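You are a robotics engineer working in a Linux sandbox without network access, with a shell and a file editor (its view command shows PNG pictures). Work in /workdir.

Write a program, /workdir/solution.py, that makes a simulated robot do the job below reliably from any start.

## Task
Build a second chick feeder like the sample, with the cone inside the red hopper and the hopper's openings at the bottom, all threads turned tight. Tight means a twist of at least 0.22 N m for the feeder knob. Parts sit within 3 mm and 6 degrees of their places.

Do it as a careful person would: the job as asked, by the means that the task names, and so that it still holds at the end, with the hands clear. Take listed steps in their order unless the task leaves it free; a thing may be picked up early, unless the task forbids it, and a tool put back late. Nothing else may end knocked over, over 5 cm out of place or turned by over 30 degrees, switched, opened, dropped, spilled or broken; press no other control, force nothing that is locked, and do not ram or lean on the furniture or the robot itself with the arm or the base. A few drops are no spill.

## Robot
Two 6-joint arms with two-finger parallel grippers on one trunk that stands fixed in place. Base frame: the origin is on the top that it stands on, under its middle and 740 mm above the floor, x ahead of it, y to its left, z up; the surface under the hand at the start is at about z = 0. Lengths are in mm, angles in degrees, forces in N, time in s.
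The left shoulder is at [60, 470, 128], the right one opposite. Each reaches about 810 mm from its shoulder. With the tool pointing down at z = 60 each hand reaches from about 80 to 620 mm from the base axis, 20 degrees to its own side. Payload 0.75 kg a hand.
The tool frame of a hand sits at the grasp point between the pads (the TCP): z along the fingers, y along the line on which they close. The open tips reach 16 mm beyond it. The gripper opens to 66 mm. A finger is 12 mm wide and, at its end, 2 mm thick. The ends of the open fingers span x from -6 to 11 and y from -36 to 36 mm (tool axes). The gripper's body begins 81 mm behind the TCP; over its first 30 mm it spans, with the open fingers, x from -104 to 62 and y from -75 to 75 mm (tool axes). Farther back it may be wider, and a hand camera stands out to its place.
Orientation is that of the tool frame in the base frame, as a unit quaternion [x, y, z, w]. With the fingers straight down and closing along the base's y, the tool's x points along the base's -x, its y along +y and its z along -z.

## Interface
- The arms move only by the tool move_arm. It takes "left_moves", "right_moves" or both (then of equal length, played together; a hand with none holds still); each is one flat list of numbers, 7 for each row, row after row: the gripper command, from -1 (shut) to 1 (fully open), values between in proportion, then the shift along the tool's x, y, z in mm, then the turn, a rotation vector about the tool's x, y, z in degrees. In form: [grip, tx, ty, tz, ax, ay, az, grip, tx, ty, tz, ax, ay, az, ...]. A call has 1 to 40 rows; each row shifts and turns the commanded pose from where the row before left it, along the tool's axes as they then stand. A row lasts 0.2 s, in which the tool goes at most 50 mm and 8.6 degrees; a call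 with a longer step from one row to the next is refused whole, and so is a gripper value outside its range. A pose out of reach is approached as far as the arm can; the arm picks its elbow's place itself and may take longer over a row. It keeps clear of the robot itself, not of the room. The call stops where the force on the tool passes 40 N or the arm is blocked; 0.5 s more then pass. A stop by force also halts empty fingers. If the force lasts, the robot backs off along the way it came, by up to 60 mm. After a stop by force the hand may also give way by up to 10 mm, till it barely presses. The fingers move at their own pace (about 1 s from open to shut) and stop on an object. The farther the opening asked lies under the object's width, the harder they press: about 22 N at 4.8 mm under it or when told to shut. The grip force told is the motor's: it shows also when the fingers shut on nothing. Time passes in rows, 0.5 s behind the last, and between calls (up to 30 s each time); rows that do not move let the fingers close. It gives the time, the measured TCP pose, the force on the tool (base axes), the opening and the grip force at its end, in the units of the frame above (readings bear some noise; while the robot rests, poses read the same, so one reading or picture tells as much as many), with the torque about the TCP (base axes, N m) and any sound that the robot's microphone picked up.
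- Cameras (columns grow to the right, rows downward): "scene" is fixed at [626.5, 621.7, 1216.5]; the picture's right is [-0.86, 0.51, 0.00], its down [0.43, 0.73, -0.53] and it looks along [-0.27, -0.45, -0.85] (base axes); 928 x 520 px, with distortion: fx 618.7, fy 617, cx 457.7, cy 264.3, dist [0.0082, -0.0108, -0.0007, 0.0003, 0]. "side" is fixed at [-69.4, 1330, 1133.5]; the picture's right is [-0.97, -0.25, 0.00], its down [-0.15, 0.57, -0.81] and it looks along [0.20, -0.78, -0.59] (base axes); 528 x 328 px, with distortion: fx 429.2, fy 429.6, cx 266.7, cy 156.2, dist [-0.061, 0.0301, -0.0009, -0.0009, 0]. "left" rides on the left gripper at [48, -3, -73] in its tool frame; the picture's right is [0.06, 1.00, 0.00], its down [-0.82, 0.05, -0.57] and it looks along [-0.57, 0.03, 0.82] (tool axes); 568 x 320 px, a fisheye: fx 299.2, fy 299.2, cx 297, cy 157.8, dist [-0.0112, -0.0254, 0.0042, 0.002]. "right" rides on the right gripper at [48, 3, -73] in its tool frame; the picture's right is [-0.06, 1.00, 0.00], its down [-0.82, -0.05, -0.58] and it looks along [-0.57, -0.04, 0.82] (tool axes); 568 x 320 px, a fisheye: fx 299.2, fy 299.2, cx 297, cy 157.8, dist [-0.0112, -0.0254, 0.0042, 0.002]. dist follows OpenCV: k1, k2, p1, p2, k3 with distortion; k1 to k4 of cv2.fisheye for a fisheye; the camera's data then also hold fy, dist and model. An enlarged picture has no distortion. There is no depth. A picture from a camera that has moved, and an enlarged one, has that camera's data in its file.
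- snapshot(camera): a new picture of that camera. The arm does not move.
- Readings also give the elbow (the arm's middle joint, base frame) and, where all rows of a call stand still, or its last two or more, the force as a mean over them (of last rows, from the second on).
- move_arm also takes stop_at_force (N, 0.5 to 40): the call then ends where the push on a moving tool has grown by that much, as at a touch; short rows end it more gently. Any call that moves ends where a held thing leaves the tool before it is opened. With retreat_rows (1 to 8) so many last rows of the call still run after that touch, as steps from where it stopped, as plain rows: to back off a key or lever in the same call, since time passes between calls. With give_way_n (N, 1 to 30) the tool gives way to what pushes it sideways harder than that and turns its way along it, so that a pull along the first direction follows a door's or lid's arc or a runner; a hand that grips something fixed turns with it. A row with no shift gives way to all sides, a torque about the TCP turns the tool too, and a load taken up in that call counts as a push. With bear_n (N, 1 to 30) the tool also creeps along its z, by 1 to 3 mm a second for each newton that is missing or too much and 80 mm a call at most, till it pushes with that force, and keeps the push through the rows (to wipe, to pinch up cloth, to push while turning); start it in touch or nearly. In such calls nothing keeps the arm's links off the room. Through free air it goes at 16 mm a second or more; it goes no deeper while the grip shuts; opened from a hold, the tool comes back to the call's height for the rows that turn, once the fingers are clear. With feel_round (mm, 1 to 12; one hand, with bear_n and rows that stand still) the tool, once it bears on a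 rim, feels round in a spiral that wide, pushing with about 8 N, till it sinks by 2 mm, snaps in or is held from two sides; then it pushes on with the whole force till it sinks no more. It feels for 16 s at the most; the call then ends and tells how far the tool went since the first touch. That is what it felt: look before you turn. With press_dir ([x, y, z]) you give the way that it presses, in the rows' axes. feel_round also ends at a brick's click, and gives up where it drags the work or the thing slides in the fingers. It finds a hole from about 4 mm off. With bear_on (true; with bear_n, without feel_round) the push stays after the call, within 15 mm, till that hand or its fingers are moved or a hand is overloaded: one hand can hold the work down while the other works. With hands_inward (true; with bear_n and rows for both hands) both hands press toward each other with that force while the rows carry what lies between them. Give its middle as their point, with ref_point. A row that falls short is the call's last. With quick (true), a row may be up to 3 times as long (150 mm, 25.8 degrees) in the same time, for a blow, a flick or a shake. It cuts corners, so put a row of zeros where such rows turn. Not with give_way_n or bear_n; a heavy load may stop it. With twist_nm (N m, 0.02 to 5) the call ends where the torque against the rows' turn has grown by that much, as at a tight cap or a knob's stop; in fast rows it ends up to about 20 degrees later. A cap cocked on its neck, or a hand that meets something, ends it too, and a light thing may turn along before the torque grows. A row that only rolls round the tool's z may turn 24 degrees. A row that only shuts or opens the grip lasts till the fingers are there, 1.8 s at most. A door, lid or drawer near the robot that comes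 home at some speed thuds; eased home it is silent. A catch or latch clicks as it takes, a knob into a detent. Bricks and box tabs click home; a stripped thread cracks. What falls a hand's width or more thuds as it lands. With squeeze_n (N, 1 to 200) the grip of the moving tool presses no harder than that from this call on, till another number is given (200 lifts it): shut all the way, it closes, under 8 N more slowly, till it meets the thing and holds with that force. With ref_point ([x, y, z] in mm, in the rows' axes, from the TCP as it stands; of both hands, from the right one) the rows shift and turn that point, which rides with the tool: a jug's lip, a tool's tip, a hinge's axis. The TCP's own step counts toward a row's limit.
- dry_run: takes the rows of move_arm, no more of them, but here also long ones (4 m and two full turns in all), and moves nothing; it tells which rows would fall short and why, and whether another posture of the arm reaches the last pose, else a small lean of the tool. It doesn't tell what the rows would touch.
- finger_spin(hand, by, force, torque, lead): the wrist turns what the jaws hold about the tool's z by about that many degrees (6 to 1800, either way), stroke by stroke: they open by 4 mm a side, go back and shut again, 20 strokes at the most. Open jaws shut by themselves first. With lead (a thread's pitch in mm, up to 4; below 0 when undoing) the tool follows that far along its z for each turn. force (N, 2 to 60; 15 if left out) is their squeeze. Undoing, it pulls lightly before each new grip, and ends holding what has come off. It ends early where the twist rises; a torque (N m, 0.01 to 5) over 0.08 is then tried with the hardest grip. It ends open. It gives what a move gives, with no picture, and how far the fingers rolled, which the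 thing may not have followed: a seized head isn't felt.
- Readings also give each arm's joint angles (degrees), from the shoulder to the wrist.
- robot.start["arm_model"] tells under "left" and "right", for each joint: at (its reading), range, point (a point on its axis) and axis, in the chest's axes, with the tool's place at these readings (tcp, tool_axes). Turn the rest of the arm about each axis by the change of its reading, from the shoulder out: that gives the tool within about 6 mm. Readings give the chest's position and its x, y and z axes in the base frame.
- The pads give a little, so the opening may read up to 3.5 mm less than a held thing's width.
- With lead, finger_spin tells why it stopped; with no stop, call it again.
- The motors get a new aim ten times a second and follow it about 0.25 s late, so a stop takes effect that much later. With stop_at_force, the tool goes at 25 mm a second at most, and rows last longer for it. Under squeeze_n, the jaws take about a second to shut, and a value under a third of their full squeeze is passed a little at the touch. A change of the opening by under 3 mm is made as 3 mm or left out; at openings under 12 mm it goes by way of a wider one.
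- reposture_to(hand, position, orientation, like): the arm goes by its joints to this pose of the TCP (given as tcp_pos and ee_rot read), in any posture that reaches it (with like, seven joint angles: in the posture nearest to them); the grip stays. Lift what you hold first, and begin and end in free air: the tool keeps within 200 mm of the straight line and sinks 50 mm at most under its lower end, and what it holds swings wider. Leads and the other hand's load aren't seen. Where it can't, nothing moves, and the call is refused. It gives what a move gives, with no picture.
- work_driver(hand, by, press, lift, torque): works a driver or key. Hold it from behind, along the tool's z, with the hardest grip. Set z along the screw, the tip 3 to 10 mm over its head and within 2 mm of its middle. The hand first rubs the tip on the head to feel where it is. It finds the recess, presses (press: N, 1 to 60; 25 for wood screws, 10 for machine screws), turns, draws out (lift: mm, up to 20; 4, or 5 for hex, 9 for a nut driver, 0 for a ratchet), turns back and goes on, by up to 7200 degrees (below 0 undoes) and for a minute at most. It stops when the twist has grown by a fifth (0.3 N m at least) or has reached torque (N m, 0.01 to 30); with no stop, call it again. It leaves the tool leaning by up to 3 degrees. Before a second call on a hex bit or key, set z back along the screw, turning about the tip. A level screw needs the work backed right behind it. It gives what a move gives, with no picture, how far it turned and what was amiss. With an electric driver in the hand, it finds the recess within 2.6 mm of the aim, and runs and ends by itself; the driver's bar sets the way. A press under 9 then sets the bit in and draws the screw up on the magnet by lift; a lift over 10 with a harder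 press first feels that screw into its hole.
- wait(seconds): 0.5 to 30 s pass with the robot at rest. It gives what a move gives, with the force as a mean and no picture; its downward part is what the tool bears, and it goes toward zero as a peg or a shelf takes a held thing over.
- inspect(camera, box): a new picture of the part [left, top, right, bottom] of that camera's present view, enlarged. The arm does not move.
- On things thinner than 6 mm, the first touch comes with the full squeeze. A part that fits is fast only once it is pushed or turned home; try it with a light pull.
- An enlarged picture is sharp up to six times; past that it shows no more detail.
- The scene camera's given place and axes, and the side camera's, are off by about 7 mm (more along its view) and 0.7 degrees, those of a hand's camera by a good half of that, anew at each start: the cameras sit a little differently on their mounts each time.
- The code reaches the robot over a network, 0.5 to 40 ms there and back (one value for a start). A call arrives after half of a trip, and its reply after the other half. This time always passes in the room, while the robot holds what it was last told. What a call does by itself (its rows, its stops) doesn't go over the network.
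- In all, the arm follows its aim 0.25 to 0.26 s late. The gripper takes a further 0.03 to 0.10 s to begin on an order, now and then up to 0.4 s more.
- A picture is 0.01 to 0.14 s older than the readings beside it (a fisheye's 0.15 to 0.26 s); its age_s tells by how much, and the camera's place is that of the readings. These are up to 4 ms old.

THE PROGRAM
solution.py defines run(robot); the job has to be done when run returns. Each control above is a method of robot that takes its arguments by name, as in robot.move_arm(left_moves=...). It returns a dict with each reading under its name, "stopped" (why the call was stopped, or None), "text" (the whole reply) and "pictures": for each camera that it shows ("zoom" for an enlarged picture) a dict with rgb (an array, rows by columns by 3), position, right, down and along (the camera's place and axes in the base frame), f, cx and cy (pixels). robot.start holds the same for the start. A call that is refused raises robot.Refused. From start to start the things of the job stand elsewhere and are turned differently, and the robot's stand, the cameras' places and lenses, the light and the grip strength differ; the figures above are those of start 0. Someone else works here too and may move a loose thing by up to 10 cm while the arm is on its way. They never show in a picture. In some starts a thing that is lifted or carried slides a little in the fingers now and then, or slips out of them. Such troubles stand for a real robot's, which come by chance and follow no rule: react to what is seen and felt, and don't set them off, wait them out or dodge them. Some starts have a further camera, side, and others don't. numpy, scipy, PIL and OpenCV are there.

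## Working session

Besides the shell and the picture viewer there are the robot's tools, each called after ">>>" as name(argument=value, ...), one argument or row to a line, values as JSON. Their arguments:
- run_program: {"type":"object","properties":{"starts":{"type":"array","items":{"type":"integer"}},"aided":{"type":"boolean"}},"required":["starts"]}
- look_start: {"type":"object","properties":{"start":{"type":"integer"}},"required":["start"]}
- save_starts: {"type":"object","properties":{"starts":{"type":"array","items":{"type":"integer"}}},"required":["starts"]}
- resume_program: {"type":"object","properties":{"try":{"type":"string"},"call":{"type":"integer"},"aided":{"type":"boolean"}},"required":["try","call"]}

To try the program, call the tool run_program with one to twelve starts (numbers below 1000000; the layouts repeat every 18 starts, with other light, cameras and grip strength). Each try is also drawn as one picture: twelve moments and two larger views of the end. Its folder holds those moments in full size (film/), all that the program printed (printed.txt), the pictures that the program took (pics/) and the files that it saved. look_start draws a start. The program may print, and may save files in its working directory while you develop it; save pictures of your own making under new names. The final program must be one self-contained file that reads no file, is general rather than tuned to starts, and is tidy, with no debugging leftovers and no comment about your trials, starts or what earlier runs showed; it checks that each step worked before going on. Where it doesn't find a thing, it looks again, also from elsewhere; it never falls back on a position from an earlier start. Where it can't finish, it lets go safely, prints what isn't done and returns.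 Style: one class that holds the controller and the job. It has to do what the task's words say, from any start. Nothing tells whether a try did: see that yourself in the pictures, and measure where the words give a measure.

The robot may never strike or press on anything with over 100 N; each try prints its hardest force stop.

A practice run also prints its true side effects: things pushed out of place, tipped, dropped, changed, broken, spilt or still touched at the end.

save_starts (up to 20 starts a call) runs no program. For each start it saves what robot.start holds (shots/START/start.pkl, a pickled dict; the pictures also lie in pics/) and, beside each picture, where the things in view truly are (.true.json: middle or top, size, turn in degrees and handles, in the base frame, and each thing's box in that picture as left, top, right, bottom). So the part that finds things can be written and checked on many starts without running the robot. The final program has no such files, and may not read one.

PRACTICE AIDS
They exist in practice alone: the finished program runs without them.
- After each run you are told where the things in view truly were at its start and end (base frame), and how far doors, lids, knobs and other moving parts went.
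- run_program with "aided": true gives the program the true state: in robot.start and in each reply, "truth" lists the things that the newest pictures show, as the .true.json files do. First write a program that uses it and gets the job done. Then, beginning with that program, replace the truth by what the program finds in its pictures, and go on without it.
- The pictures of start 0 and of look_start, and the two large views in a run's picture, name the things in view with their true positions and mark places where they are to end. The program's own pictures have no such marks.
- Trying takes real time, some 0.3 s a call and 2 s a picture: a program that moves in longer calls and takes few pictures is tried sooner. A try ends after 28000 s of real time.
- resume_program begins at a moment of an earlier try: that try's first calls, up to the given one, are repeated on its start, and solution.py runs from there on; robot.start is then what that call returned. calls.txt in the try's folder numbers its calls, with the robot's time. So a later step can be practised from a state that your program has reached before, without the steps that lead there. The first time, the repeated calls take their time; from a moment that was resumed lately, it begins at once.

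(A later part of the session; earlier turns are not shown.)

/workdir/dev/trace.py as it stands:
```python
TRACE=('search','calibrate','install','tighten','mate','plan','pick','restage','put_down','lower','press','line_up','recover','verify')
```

```bash
cd /workdir && ls && ls dev && wc -l src/*.py && cat dev/build.py && tail -3 dev/mc_m.txt dev/mc_d.txt; ps aux | grep python | head
```

```text
dev
pics
runs
shots
solution.py
src
start0
summ.py
v
L
build.py
c1.py
c2.py
c3.py
c4.py
c5.py
c6.py
d2.py
d3.py
d4.py
dims.py
e1.py
e10.py
e11.py
e12.py
e13.py
e14.py
e2.py
e3.py
e4.py
e5.py
e6.py
e7.py
e8.py
e9.py
ed.py
f1.py
fits.py
h1.py
h2.py
k1.py
kin.py
lib.py
m1.py
m2.py
m3.py
mc.py
mc_d.txt
mc_m.txt
mini.py
mk9.py
mont.py
o1.txt
o2.txt
off.py
p1.py
p2.py
pk.py
s1.py
s2.py
src_028
src_037
src_040
stat.py
tail.py
trace.py
v1.py
v2.py
v3.py
v4.py
vis.py
x1.py
x10.py
x11.py
x2.py
x3.py
x4.py
x5.py
x6.py
x7.py
x8.py
x9.py
  257 src/a_head.py
  433 src/b_vision.py
  272 src/c_motion.py
  297 src/d_look.py
  223 src/e_handle.py
  402 src/z_job.py
 1884 total
"""usage: build.py final | build.py EXPERIMENT.py [state.pkl]"""
import sys,glob,base64,re
src=''.join(open(f).read() for f in sorted(glob.glob('/workdir/src/*.py')))
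open('/workdir/dev/lib.py','w').write(src)
if sys.argv[1]=='final': out=src
else:
    state=base64.b64encode(open(sys.argv[2],'rb').read()).decode() if len(sys.argv)>2 else ''
    call0=int(re.findall(r'state_(\d+)',sys.argv[2])[0]) if state else 0
    out=src+f'\nSTATE={state!r}\nCALL0={call0}\n'+open('/workdir/dev/trace.py').read()+open('/workdir/dev/'+sys.argv[1]).read()+open('/workdir/dev/tail.py').read()
compile(out,'solution.py','exec'); open('/workdir/solution.py','w').write(out)
agent     2713  0.0  0.0   4320  2672 ?        S    07:45   0:00 grep pythontail: option used in invalid context -- 3
```

```bash
cd /workdir && cat src/a_head.py src/b_vision.py
```

```text
"""Builds a chick feeder: cone, guard bars, guard ring, hopper tube, lid and knob onto the dish.

Lengths are in mm and angles in degrees. A pose is a 4 x 4 matrix. A part's frame sits at the
middle of its foot, with z along its axis.
"""
from types import SimpleNamespace

import cv2
import numpy as np
from scipy.optimize import least_squares
from scipy.spatial.transform import Rotation

HANDS = ("left", "right")
OTHER = {"left": "right", "right": "left"}
INWARD = {"left": -1, "right": 1}

# Arm. Joints: azimuth, rise of the upper arm, bend of the elbow, and three of the wrist.
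UPPER_ARM, FOREARM, WRIST_TO_TCP = 306.0, 300.0, 200.0
WRIST_TO_TOOL = np.array([[0.0, 0, 1], [0, 1, 0], [-1, 0, 0]])
JOINT_LOW = np.array([-96, 12, 14, -110, 18, -168])
JOINT_HIGH = np.array([96, 150, 160, 110, 122, 168])
JOINT_PLAY = np.array([0.12, 0.75, 0.45, 0.08, 0.18, 0.2])
OPEN, FINGERTIP = 66.0, 16.0
SAFE_HEIGHT, ROD_TOP = 200.0, 165.0
DOWN = np.array([0.0, 0, -1])

# Parts. A profile lists (radius, height) from the foot over the outside to the top; rims are the
# profile's corners that show as edges, and sockets give the height and radius of the bars' holes.
SOCKET_STEP = 360 / 7
SOCKETS = 69 * np.array([[np.cos(a), np.sin(a)] for a in np.radians(np.arange(7) * SOCKET_STEP)])
RACK_SLOTS = np.array([(28, y) for y in (-75, -25, 25, 75)] + [(-28, y) for y in (-50, 0, 50)])
RACK_HALF, RACK_TOP, RACK_FOOT = np.array([50.0, 100.0]), 20.0, 4.0


def solid(profile, rims, colour="wood", sockets=None):
    profile = np.array(profile, float)
    return SimpleNamespace(profile=profile, rims=rims, colour=colour, sockets=sockets,
                           radius=profile[:, 0].max(), height=profile[:, 1].max())


SOLIDS = {
    "dish": solid([(0, 0), (83, 0), (85, 2), (85, 25.8), (83, 27.8), (55, 27.8), (54, 11), (4, 11),
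                   (4, 164), (3, 165), (0, 165)], [2, 3, 4, 5, 6, 9], sockets=(27.8, 5.2)),
    "bar": solid([(0, 0), (2.5, 0), (5, 2.5), (5, 16), (8, 16), (8, 23), (7, 24), (8, 25), (8, 69),
                  (7, 70), (8, 71), (8, 78), (5, 78), (5, 91.5), (2.5, 94), (0, 94)],
                 [1, 2, 4, 10, 11, 12, 13, 14]),
    "cone": solid([(4.5, 0), (23, 0), (23, 5), (9, 30), (9, 47), (8, 48), (4.5, 48), (4.5, 0)],
                  [1, 4, 5, 6]),
    "ring": solid([(29.5, 0), (83.7, 0), (85, 1.3), (85, 10.4), (83.7, 11.7), (31, 11.7),
                   (29.5, 10.2), (29.5, 0)], [0, 2, 3, 4, 5, 6], sockets=(11.7, 5.9)),
    "tube": solid([(24.8, 0), (28, 0), (28, 125), (24.8, 125), (24.8, 0)], [2, 3], "red"),
    "lid": solid([(4.5, 0), (23, 0), (23, 7), (29, 7), (29, 17), (9, 23), (4.5, 23), (4.5, 0)],
                 [3, 4, 6]),
    "knob": solid([(0, 0), (12, 0), (17, 7), (17, 22), (12, 29), (0, 29)], [1, 2, 3, 4], "brown"),
    "slot": solid([(0, 0), (9, 0), (9, RACK_TOP - 0.5), (0, RACK_TOP - 0.5)], None),
}
SEAT = {"cone": 10.5, "bar": 12.0, "ring": 90.0, "tube": 10.5, "lid": 128.5, "knob": 151.0}
LYING_LEANS = {"bar": (90,), "cone": (108,), "tube": (90,), "lid": (90,), "knob": (90, 125)}
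ENTRY = {"cone": 165.0, "bar": 28.0, "ring": 106.0, "tube": 102.0, "lid": 165.0, "knob": 165.0}

# Circles that tell the foot of a part from its top: their radius and height, how far from there
# their edge may show, and the strength of edge that speaks neither for nor against them.
FOOT_MARKS = {"knob": (4.3, 0, 1, 0.45), "lid": (23.5, 0, 1, 0.5), "tube": (27, 17.5, 2, 0.15)}

# How each part is taken: its width between the fingers, their opening on the way in, the height of
# the pinch over the part's foot, its offsets from the axis, and the tool's tilts, best first.
PINCH = 9.0
GRIPS = {
    "dish": SimpleNamespace(width=8, opening=40, height=128, asides=(0,), tilts=(0, 15, 30, 45)),
    "bar": SimpleNamespace(width=16, opening=32, height=62, asides=(0,), tilts=(0, 12, 24, 34)),
    "cone": SimpleNamespace(width=18, opening=40, height=40, asides=(0,), tilts=(45, 35, 0, 15)),
    "ring": SimpleNamespace(width=55.5, opening=OPEN, height=12.5, asides=(57.3, -57.3), tilts=(30, 40, 50)),
    "tube": SimpleNamespace(width=56, opening=OPEN, height=108, asides=(0,), tilts=(0, 15, 30, 45)),
    "lid": SimpleNamespace(width=58, opening=OPEN, height=13, asides=(0,), tilts=(0, 15, 30, 45)),
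    "knob": SimpleNamespace(width=34, opening=54, height=15, asides=(0,), tilts=(0,)),
}

# The tool's tilt to the axis of a lying part and its lean aside: to stand the part up, and to move it.
SLANTS = [(side * tilt, 0) for tilt in (45, 35, 55, 62, 20) for side in (1, -1)]
ACROSS = [(side * tilt, lean) for lean in (0, 18, -18) for tilt in (90, 70, 110) for side in (1, -1)]
FROM_BENEATH = [(side * 135, lean) for lean in range(0, 360, 30) for side in (1, -1)]

ORDER = ["cone"] + ["bar"] * 7 + ["ring", "tube", "lid", "knob"]
PATIENCE = 8  # setbacks at one step after which the job is given up; four of a kind end it too

# How far a thing may be from where it is expected: along x, y and z, and about them.
ON_TABLE, ANYHOW = (25, 25, 1.2, 0.4, 0.4, 6), (10, 10, 12, 12, 12, 12)

# Twists in N m as the wrist reads them, its own friction included; the knob needs 0.22 without it.
SEATED_TWIST, LEAST_TWIST, FULL_TWIST = 0.09, 0.34, 0.41


class Setback(Exception):
    """A step that didn't work out."""


# ---------------------------------------------------------------------------------- geometry

def frame(rotation=np.eye(3), position=(0, 0, 0)):
    pose = np.eye(4)
    pose[:3, :3], pose[:3, 3] = rotation, position
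    return pose


def euler(axes, angles):
    return Rotation.from_euler(axes, angles, degrees=True).as_matrix()


def rotation_of(vector):
    return Rotation.from_rotvec(vector, degrees=True).as_matrix()


def vector_of(rotation):
    return Rotation.from_matrix(rotation[:3, :3]).as_rotvec(degrees=True)


def upright(x=0.0, y=0.0, z=0.0, yaw=0.0):
    return frame(euler("z", yaw), (x, y, z))


def moved(pose, shift):
    return frame(pose[:3, :3], pose[:3, 3] + shift)


def invert(pose):
    return frame(pose[:3, :3].T, -pose[:3, :3].T @ pose[:3, 3])


def carry(pose, points):
    return np.asarray(points, float) @ pose[:3, :3].T + pose[:3, 3]


def toward(heading):
    return euler("z", heading)[:, 0]


def turned_about(pose, point, turn):
    return frame(rotation_of(turn), point) @ moved(pose, -np.asarray(point))


def turned_to(pose, way):
    """The pose turned about its own z till its x is nearest to that direction."""
    side = np.cross(pose[:3, 2], way)
    side = side / length(side)
    return frame(np.c_[np.cross(side, pose[:3, 2]), side, pose[:3, 2]], pose[:3, 3])


def end_over_end(name):
    return frame(euler("y", 180), (0, 0, SOLIDS[name].height))


def yaw_of(pose):
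    return np.degrees(np.arctan2(pose[1, 0], pose[0, 0]))


def lean_of(pose):
    return np.degrees(np.arccos(np.clip(pose[2, 2], -1, 1)))


def wrap(angle, period=360.0):
    return (angle + period / 2) % period - period / 2


def length(vector):
    return np.linalg.norm(vector, axis=-1)


def pointing(yaw, tilt):
    """Tool axes: the fingers point down, swung by tilt toward the heading yaw, and close level."""
    return euler("ZY", [yaw, -tilt]) @ np.diag([-1.0, 1, -1])


def between(start, goal, share):
    turn = vector_of(start[:3, :3].T @ goal[:3, :3])
    return frame(start[:3, :3] @ rotation_of(turn * share),
                 start[:3, 3] + share * (goal[:3, 3] - start[:3, 3]))


def forward(shoulder, joints):
    azimuth, rise, bend = joints[:3]
    forearm = euler("ZY", [azimuth, bend - rise])
    tool = forearm @ euler("XYX", joints[3:]) @ WRIST_TO_TOOL
    wrist = shoulder + UPPER_ARM * euler("ZY", [azimuth, -rise])[:, 0] + FOREARM * forearm[:, 0]
    return frame(tool, wrist + WRIST_TO_TCP * tool[:, 2])


def backward(shoulder, pose):
    x, y, z = pose[:3, 3] - WRIST_TO_TCP * pose[:3, 2] - shoulder
    cosine = (x * x + y * y + z * z - UPPER_ARM**2 - FOREARM**2) / (2 * UPPER_ARM * FOREARM)
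    bend = np.arccos(np.clip(cosine, -1, 1))
    rise = (np.arctan2(z, np.hypot(x, y))
            + np.arctan2(FOREARM * np.sin(bend), UPPER_ARM + FOREARM * np.cos(bend)))
    arm = np.degrees([np.arctan2(y, x), rise, bend])
    wrist = euler("ZY", [arm[0], arm[2] - arm[1]]).T @ pose[:3, :3] @ WRIST_TO_TOOL.T
    return np.r_[arm, Rotation.from_matrix(wrist).as_euler("XYX", degrees=True)]


def box_points(low, high, step):
    axes = [np.linspace(a, b, int((b - a) / step) + 2) for a, b in zip(low, high)]
    return np.stack(np.meshgrid(*axes), -1).reshape(-1, 3)


HAND_BODY = np.vstack([box_points((-36, -75, -115), (34, 75, -81), 14),
                       box_points((-34, -34, -225), (34, 34, -130), 24),
                       box_points((36, -12, -86), (62, 12, -62), 12),
                       box_points((-104, -26, -165), (-50, 26, -97), 18)])


def finger_points(opening):
    """Points on the surface of both fingers, in the tool frame."""
    points = []
    for up in (0, 5, 10, 16, 22, 29, 36, 43, 50, 58, 68, 80, 92):
        ahead, behind = min(5 + 0.37 * up, 29), 5 + 0.2 * up if up < 48 else 30
        for x in np.linspace(-ahead, behind, 3 + up // 16):
            for y in (0.1 * min(up, 60), min(1.5 + 0.44 * up, 29)):
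                points += [(x, side * (opening / 2 + y), FINGERTIP - up) for side in (1, -1)]
    return np.array(points)


def solid_points(name):
    """Points on the surface of a part, in its own frame."""
    profile = SOLIDS[name].profile
    rings = np.vstack([np.linspace(a, b, int(length(b - a) / 15) + 1, endpoint=False)
                       for a, b in zip(profile[:-1], profile[1:])])
    points = []
    for radius, z in rings:
        angles = np.linspace(0, 2 * np.pi, int(radius / 2) + 4, endpoint=False)
        points.append(np.c_[radius * np.cos(angles), radius * np.sin(angles), z + 0 * angles])
    return np.vstack(points)


def columns_of(name, pose):
    """Upright cylinders (x, y, radius, bottom, top) that enclose a thing."""
    part, (x, y, z) = SOLIDS[name], pose[:3, 3]
    if lean_of(pose) > 12:
        centres = carry(pose, [(0, 0, h) for h in np.linspace(0, part.height, 6)])
        return [(a, b, part.radius, c - part.radius, c + part.radius) for a, b, c in centres]
    steps = {"dish": [(85, 0, 28), (4, 28, 165)], "bar": [(8, 0, 78), (5, 78, 94)],
             "cone": [(23, 0, 14), (18, 14, 23), (13, 23, 30), (9, 30, 48)]}
    return [(x, y, radius, z + low, z + high)
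            for radius, low, high in steps.get(name, [(part.radius, 0, part.height)])]


def opening_for(name, pose):
    """The fingers' opening on the way in; narrower for a fallen part, which may lie against something."""
    return min(GRIPS[name].width + 10, OPEN) if lean_of(pose) > 20 else GRIPS[name].opening


def clearance(points, columns):
    """The least distance from the points to the columns."""
    x, y, radius, bottom, top = np.array(columns).T
    aside = np.hypot(points[:, :1] - x, points[:, 1:2] - y) - radius
    above = np.maximum(points[:, 2:] - top, bottom - points[:, 2:])
    outside = np.hypot(np.maximum(aside, 0), np.maximum(above, 0))
    return np.where(outside > 0, outside, np.maximum(aside, above)).min()


# ------------------------------------------------------------------------------------ vision

MARGIN = 54


def model_of(pieces, lines=()):
    """A rigid group of parts, each (name, pose in the group), and of straight edges."""
    tops = [carry(pose, (0, 0, SOLIDS[name].height if name != "dish" else 56)) for name, pose in pieces]
    feet = [pose[:3, 3] for _, pose in pieces]
    middle = np.mean(tops + feet if pieces else np.reshape(lines, (-1, 3)), axis=0)
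    return SimpleNamespace(pieces=list(pieces), lines=list(lines), middle=middle)


def part_model(name):
    return model_of([(name, np.eye(4))])


def rack_model(slots):
    corners = [(*(RACK_HALF * sign), RACK_TOP) for sign in ((1, 1), (1, -1), (-1, -1), (-1, 1))]
    pieces = [("bar", upright(x, y, RACK_FOOT)) for x, y in slots] + [("slot", upright(x, y)) for x, y in RACK_SLOTS]
    return model_of(pieces, zip(corners, corners[1:] + corners[:1]))


def feeder_model():
    stack = [(name, upright(z=SEAT[name])) for name in ("ring", "tube", "lid", "knob")]
    return model_of([("dish", np.eye(4))] + stack)


def finger_model(opening):
    edge = np.array([(13.8, 21.2, -29), (5, 1.3, 16), (5, -0.2, 16), (-5, -0.2, 16), (-21.5, 4.4, -29)])
    sides = [(edge + (0, opening / 2, 0)) * (1, side, 1) for side in (1, -1)]
    return model_of([], [(side[i], side[i + 1]) for side in sides for i in (0, 2, 3)])


def distort(lens, rays):
    """Pixels of a raw picture for rays given as (x / z, y / z)."""
    matrix = np.array([[lens["f"], 0, lens["cx"]], [0, lens.get("fy", lens["f"]), lens["cy"]], [0, 0, 1]])
    terms = np.array(lens.get("dist", np.zeros(5)), float)
    rays = np.asarray(rays, float).reshape(-1, 2)
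    if lens.get("model") == "fisheye":
        return cv2.fisheye.distortPoints(rays[None], matrix, terms)[0]
    return cv2.projectPoints(np.c_[rays, np.ones(len(rays))], np.zeros(3), np.zeros(3), matrix, terms)[0][:, 0]


def camera_of(picture):
    axes = np.array([picture["right"], picture["down"], picture["along"]]).T
    return frame(Rotation.from_matrix(axes).as_matrix(), picture["position"])


def view_of(picture, camera):
    """A picture without distortion, with the camera's pose and a mask of what not to trust."""
    rgb, focal, centre = picture["rgb"], picture["f"], np.array([picture["cx"], picture["cy"]])
    blind = np.zeros(rgb.shape[:2], np.uint8)
    if np.any(picture.get("dist", 0)):
        size = np.array(rgb.shape[1::-1]) * (1.4 if picture.get("model") == "fisheye" else 1.0)
        columns, rows = size.astype(int)
        centre = size / 2
        grid = np.stack(np.meshgrid(np.arange(columns), np.arange(rows)), -1)
        source = distort(picture, (grid - centre) / focal).reshape(rows, columns, 2).astype(np.float32)
        blind = ((source < 1) | (source > np.array(rgb.shape[1::-1]) - 2)).any(2).astype(np.uint8)
        rgb = cv2.remap(rgb, source, None, cv2.INTER_CUBIC, borderMode=cv2.BORDER_REPLICATE)
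    image = cv2.GaussianBlur(rgb.astype(np.float32) / 255, (0, 0), 0.8)
    return SimpleNamespace(image=image, camera=camera, focal=focal, centre=centre, blind=blind,
                           screens=[], slopes={}, tints={})


def altered(view, **changes):
    return SimpleNamespace(**{**vars(view), **changes})


def project(view, points):
    local = (points - view.camera[:3, 3]) @ view.camera[:3, :3]
    return view.centre + view.focal * local[..., :2] / np.maximum(local[..., 2:], 1)


def depth_in(view, point):
    return max((point - view.camera[:3, 3]) @ view.camera[:3, 2], 30)


def blot_out(view, points):
    """Masks the convex outline of the points."""
    ahead = (points - view.camera[:3, 3]) @ view.camera[:3, 2] > 8
    if ahead.sum() > 2:
        hull = cv2.convexHull(np.clip(project(view, points[ahead]), -8000, 8000).astype(np.int32))
        cv2.fillConvexPoly(view.blind, hull, 1)
        cv2.polylines(view.blind, [hull], True, 1, 2 * int(view.focal / 120) + 3)
< truncated lines 344-419 >
...[seen]
    return points, tangents


def visible_edges(view, model, pose, spacing=7):
    back = invert(pose)
    step = spacing * depth_in(view, carry(pose, model.middle)) / view.focal
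    screens = [(name, back @ place) for name, place in view.screens]
    return edge_points(model, carry(back, view.camera[:3, 3]), step, screens)


def trace(view, pose, points, tangents):
    """Pixels and unit directions of those edge points that are in sight."""
    pixels = project(view, carry(pose, points))
    ways = project(view, carry(pose, points + 0.05 * tangents)) - pixels
    seen = in_sight(view, pixels)
    return points[seen], pixels[seen], ways[seen] / (length(ways[seen])[:, None] + 1e-9)


def edges_across(view, pixels, ways, reach):
    """Offsets and strengths (0 to 1) of the picture's edges on short lines across the given ones."""
    normals = np.c_[-ways[:, 1], ways[:, 0]]
    steps = np.arange(-reach - 2, reach + 3, dtype=np.float32)
    colours = 0
    for along in (-2, 0, 2):
        spots = ((pixels + along * ways)[:, None] + steps[:, None] * normals[:, None]).astype(np.float32)
        colours = colours + cv2.remap(view.image, spots, None, cv2.INTER_LINEAR,
                                      borderMode=cv2.BORDER_REPLICATE) / 3
    change = length(colours[:, 2:] - colours[:, :-2]) / 2
    before, here, after = change[:, :-2], change[:, 1:-1], change[:, 2:]
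    offsets = steps[2:-2] + np.clip(0.5 * (before - after) / np.minimum(before - 2 * here + after, -1e-9), -0.5, 0.5)
    contrast = here / (2 * np.sqrt(colours[:, 2:-2].mean(2) + 0.01))
    strengths = np.where((here >= before) & (here > after), np.clip((contrast - 0.008) / 0.024, 0, 1), 0)
    return normals, offsets, strengths


def align(view, model, edges, pose, prior, doubt, reaches):
    """Draws the model's edges onto the picture's, held to the prior pose as firmly as doubt says."""
    stiffness = 1 / np.r_[doubt[:3], np.radians(doubt[3:])]**2
    axes, eye = view.camera[:3, :3], view.camera[:3, 3]
    for reach in reaches:
        points, pixels, ways = trace(view, pose, *edges)
        if len(points) < max(12, 0.15 * len(edges[0])):
            return SimpleNamespace(pose=pose, score=0.0, spread=None)
        normals, offsets, strengths = edges_across(view, pixels, ways, reach)
        rows = np.arange(len(points))
        for scale in (reach / 2, reach / 3, max(reach / 5, 0.7)):
            places, middle = carry(pose, points), carry(pose, model.middle)
            misses = offsets - ((project(view, places) - pixels) * normals).sum(1)[:, None]
            weights = strengths / (1 + (misses / scale)**2)**2
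            best = weights.argmax(1)
            misses, weights = misses[rows, best], weights[rows, best] * 0.25 / scale**2
            local = (places - eye) @ axes
            slopes = np.c_[normals, -(normals * local[:, :2]).sum(1) / local[:, 2]]
            slopes = slopes * (view.focal / local[:, 2:]) @ axes.T
            jacobian = np.c_[slopes, np.cross(places - middle, slopes)]
            pull = np.r_[carry(prior, model.middle) - middle,
                         np.radians(vector_of(prior[:3, :3] @ pose[:3, :3].T))]
            firmness = (jacobian * weights[:, None]).T @ jacobian + np.diag(stiffness)
            step = np.linalg.solve(firmness, jacobian.T @ (weights * misses) + pull * stiffness)
            pose = nudged(pose, model.middle, step)
    good = (np.abs(misses) < max(1.3, 0.3 * view.focal / depth_in(view, middle))) * np.minimum(3 * strengths[rows, best], 1)
    return SimpleNamespace(pose=pose, score=good.mean(), spread=np.linalg.inv(firmness) * len(points))


def nudged(pose, middle, step):
    axes = Rotation.from_rotvec(step[3:]).as_matrix() @ pose[:3, :3]
    return frame(axes, carry(pose, middle) + step[:3] - axes @ middle)


def slopes_of(view, shrink):
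    """The gradients, across and down, of the picture at a reduced size; zero where it is masked."""
    if shrink not in view.slopes:
        image, blind = (cv2.resize(layer, None, fx=1 / shrink, fy=1 / shrink, interpolation=cv2.INTER_AREA)
                        for layer in (np.sqrt(view.image + 0.004), view.blind))
        view.slopes[shrink] = [np.pad(cv2.Sobel(image, cv2.CV_32F, *order) / 8 * (blind == 0)[..., None],
                                      [(MARGIN, MARGIN)] * 2 + [(0, 0)]) for order in ((1, 0), (0, 1))]
    return view.slopes[shrink]


def best_shifts(view, model, pose, span, level, spacing=10):
    """(votes, pose) for the two shifts, by up to span across the view or along the table, that match best."""
    middle = carry(pose, model.middle)
    depth = depth_in(view, middle)
    _, pixels, ways = trace(view, pose, *visible_edges(view, model, pose, spacing))
    shrink = max(1, int(span * view.focal / depth / 25))
    cells = int(span * view.focal / depth / shrink) + 1
    across, down = slopes_of(view, shrink)
    votes = np.zeros((2 * cells + 1,) * 2)
    for (x, y), (c, s) in zip(np.round((pixels + 0.5) / shrink - 0.5).astype(int) + MARGIN, ways):
        window = np.s_[y - cells:y + cells + 1, x - cells:x + cells + 1]
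        a, b = across[window], down[window]
        votes += np.clip(length(b * c - a * s) - length(a * c + b * s), -0.02, 0.04)
    peaks = np.argwhere(votes == cv2.dilate(votes, np.ones((5, 5))))
    shifts = []
    for y, x in sorted(peaks, key=lambda peak: -votes[tuple(peak)])[:2]:
        place = middle + view.camera[:3, :2] @ (x - cells, y - cells) * shrink * depth / view.focal
        ray = place - view.camera[:3, 3]
        if level and ray[2] < -0.25 * length(ray):
            place = place + ray * (middle[2] - place[2]) / ray[2]
        shifts.append((votes[y, x] / (len(pixels) + 10), moved(pose, place - middle)))
    return shifts


def fit(view, model, guess, doubt, span=0.0, turns=(0,)):
    """The model's pose in the view, with the share of its edges that the picture bears out."""
    doubt = np.array(doubt, float)
    results = []
    shifts = best_shifts(view, model, guess, span, doubt[2] < 4) if span else []
    for start in [guess] + [pose for _, pose in shifts]:
        for turn in turns:
            prior, pose = guess @ upright(yaw=turn), start @ upright(yaw=turn)
            results.append((align(view, model, visible_edges(view, model, pose), pose, prior, doubt,
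                                  (24, 16, 10, 6, 4, 3)), prior))
    best, prior = max(results, key=lambda result: result[0].score)
    if best.spread is None:
        return best
    edges = visible_edges(view, model, best.pose)
    best = align(view, model, edges, best.pose, prior, doubt, (5, 3, 3))
    random, idle = np.random.default_rng(0), 0
    while idle < 8 and best.spread is not None:
        step = np.linalg.cholesky(best.spread) @ random.normal(size=6) * random.uniform(0.5, 2)
        trial = align(view, model, edges, nudged(best.pose, model.middle, step), prior, doubt, (8, 5, 3, 3))
        idle = 0 if trial.score > best.score + 0.02 else idle + 1
        best = max(best, trial, key=lambda result: result.score)
    return best


def best_fit(view, model, guesses, *options):
    return max((fit(view, model, guess, *options) for guess in guesses), key=lambda result: result.score)


def silhouette(model, eye, gap):
    """Pairs of points in the model's frame that the eye sees on the model and just beside it."""
    if model.lines:
        rim = np.vstack([np.linspace(a, b, 9)[1:-1] for a, b in model.lines]) * (1, 1, 0)
        outward = np.sign(rim) * (np.abs(rim) > np.r_[RACK_HALF - 0.1, 1])
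        return rim - 7 * outward + (0, 0, RACK_TOP), rim + 20 * outward + (0, 0, RACK_TOP / 2)

    def covered(points):
        behind = points + 3 * (points - eye)
        return np.any([screened(SOLIDS[name].profile, carry(invert(pose), behind), carry(invert(pose), eye))
                       for name, pose in model.pieces], axis=0)

    points, tangents = edge_points(model, eye, max(SOLIDS[name].radius for name, _ in model.pieces) / 4.5)
    normals = np.cross(tangents, points - eye)
    normals *= gap / length(normals)[:, None]
    on, beside = np.vstack([points + normals, points - normals]), np.vstack([points - normals, points + normals])
    border = covered(on) & ~covered(beside)
    on, beside = on[border], beside[border]
    core = (0.25 * on + 0.75 * model.middle)[::2]
    return np.vstack([on, core[covered(core)]]), np.vstack([beside, beside[::2][covered(core)]])


def tint_of(view, colour):
    """A map on which a part of that colour stands about 1 or more above the table."""
    if colour not in view.tints:
        image = view.image + 0.02
        redness = cv2.GaussianBlur(np.log(image[..., 0] / image[..., 1]), (0, 0), 0.8)
        view.tints = {"wood": np.log(image.sum(2)) / 0.45, "red": redness / 0.5, "brown": redness / 0.2}
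    return view.tints[colour]


def contrast(view, tint, on, beside, least_seen=0.8):
    """How well pairs of points, along the last but one axis, show a part against the table."""
    pixels = project(view, np.stack([on, beside]))
    seen = in_sight(view, pixels).all(0)
    x, y = np.moveaxis(np.where(seen[..., None], pixels + 0.5, 0).astype(int), -1, 0)
    steps = np.clip(tint[y[0], x[0]] - tint[y[1], x[1]], -0.5, 1)
    return (steps * seen).sum(-1) / np.maximum(seen.sum(-1), least_seen * max(seen.shape[-1], 1))


def stands_out(view, model, pose, colour, least_seen=0.8):
    on, beside = silhouette(model, carry(invert(pose), view.camera[:3, 3]), 2.5)
    return contrast(view, tint_of(view, colour), carry(pose, on), carry(pose, beside), least_seen)


def spot(view, model, colour, places):
    """The likeliest poses, best first, for the model standing upright at one of the places."""
    tint, eye = tint_of(view, colour), view.camera[:3, 3]
    places = places[in_sight(view, project(view, places + model.middle * (0, 0, 1)))]
    toward = eye - places
    bands = (length(toward[:, :2]) / 50).astype(int)
    gap = 8 if model.lines else 1.5 + max(SOLIDS[name].radius for name, _ in model.pieces) / 14
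    found = []
    for band in np.unique(bands):
        here = places[bands == band]
        pairs = np.stack(silhouette(model, np.array([50 * band + 25, 0, eye[2]]), gap))
        facing = np.arctan2(eye[1] - here[:, 1], eye[0] - here[:, 0])
        for yaws in [a + 0 * facing for a in np.radians(range(0, 180, 8))] if model.lines else [facing]:
            axes = Rotation.from_euler("z", yaws[:, None]).as_matrix().transpose(0, 2, 1)
            kept = np.arange(len(here))
            for stride, least in ((pairs.shape[1] // 7 + 1, 0.3), (1, 0.5)):
                scores = contrast(view, tint, *(pairs[:, None, ::stride] @ axes[kept] + here[kept, None]))
                kept, scores = kept[scores > least], scores[scores > least]
            found += [(score, *here[i, :2], np.degrees(yaws[i])) for score, i in zip(scores, kept)]
    poses = []
    for score, x, y, yaw in sorted(found, reverse=True):
        if all(length(pose[:2, 3] - (x, y)) > 10 * gap for _, pose in poses):
            poses.append((score, upright(x, y, 0, yaw)))
    return poses[:3]


def resting_poses(name):
    """The ways in which a part may rest with its middle over the origin: standing first, then lying."""
    model, poses = part_model(name), [np.eye(4)]
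    for lean in LYING_LEANS.get(name, ()):
        for yaw in np.arange(24) * (7.5 if lean == 90 else 15):
            pose = frame(euler("ZY", [yaw, lean])) @ frame(position=-model.middle)
            poses.append(moved(pose, (0, 0, -carry(pose, solid_points(name))[:, 2].min())))
    return poses


def foot_evidence(view, name, pose):
    """How much the view speaks for the part's foot being where the pose has it."""
    radius, height, slack, neutral = FOOT_MARKS[name]
    around = np.array([toward(angle) for angle in range(0, 360, 4)])
    points = radius * around + (0, 0, height)
    seen = ~screened(SOLIDS[name].profile, points, carry(invert(pose), view.camera[:3, 3]), 2.2)
    _, pixels, ways = trace(view, pose, points[seen], np.cross((0, 0, 1), around)[seen])
    if len(pixels) < 3:
        return 0.0
    strengths = edges_across(view, pixels, ways, int(slack * view.focal / depth_in(view, pose[:3, 3])) + 2)[2]
    return (len(pixels) / len(points))**2 * (strengths.max(1).mean() - neutral)


def is_reversed(view, name, pose):
    """Whether a part whose outline is alike at both ends has its foot at the pose's top."""
    return name in FOOT_MARKS and (foot_evidence(view, name, pose @ end_over_end(name))
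                                   > foot_evidence(view, name, pose) + 0.004)


def share_in_sight(view, model, pose):
    """How much of the model's outline is neither hidden nor masked nor outside the picture."""
    whole = visible_edges(altered(view, screens=[]), model, pose)[0]
    return len(trace(view, pose, *visible_edges(view, model, pose))[0]) / max(len(whole), 1)


def patches(view, name):
    """Places on the table where the picture has a patch of the part's colour and of about its size."""
    part, eye = SOLIDS[name], view.camera[:3, 3]
    tint = tint_of(view, part.colour)
    tint = np.where(view.blind, 0, tint - np.percentile(tint[view.blind == 0], 30))
    levels = np.clip(80 + 40 * tint, 0, 255).astype(np.uint8)
    marked = cv2.subtract(levels, cv2.medianBlur(levels, 121)) > 32
    marked = cv2.morphologyEx(marked.astype(np.uint8), cv2.MORPH_OPEN, np.ones((5, 5)))
    _, _, stats, centres = cv2.connectedComponentsWithStats(marked)
    rays = np.c_[(centres[1:] - view.centre) / view.focal, np.ones(len(centres) - 1)] @ view.camera[:3, :3].T
    depths = (part.radius - eye[2]) / np.minimum(rays[:, 2], -0.01)
    sizes = stats[1:, cv2.CC_STAT_AREA] * (depths / view.focal)**2 / (2 * part.radius * part.height)
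    return ((eye + depths[:, None] * rays) * (1, 1, 0))[(sizes > 0.15) & (sizes < 2.5)]


def spot_anyhow(view, name, places, is_possible):
    """The likeliest poses, best first, for a part that stands or lies within about 50 mm of one of the places."""
    model, rests = part_model(name), resting_poses(name)

    def likeliest(scored, count, apart):
        poses = []
        for _, pose in sorted(scored, key=lambda entry: -entry[0])[:150]:
            alike = any(length(carry(pose, model.middle) - carry(other, model.middle)) < 20
                        and pose[:3, 2] @ other[:3, 2] >= np.cos(np.radians(apart)) for other in poses)
            if len(poses) < count and not alike and is_possible(view, name, pose):
                poses.append(pose)
        return poses

    shifts = [shift for place in places for rest in rests
              for shift in best_shifts(view, model, moved(rest, place), 55, True, 6)]
    results = [fit(view, model, guess, ANYHOW) for guess in likeliest(shifts, min(3 * len(places), 12), 25)]
    return likeliest([(found.score + 0.5 * stands_out(view, model, found.pose, SOLIDS[name].colour), found.pose)
                      for found in results if found.score > 0.6], 3, 180)
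```

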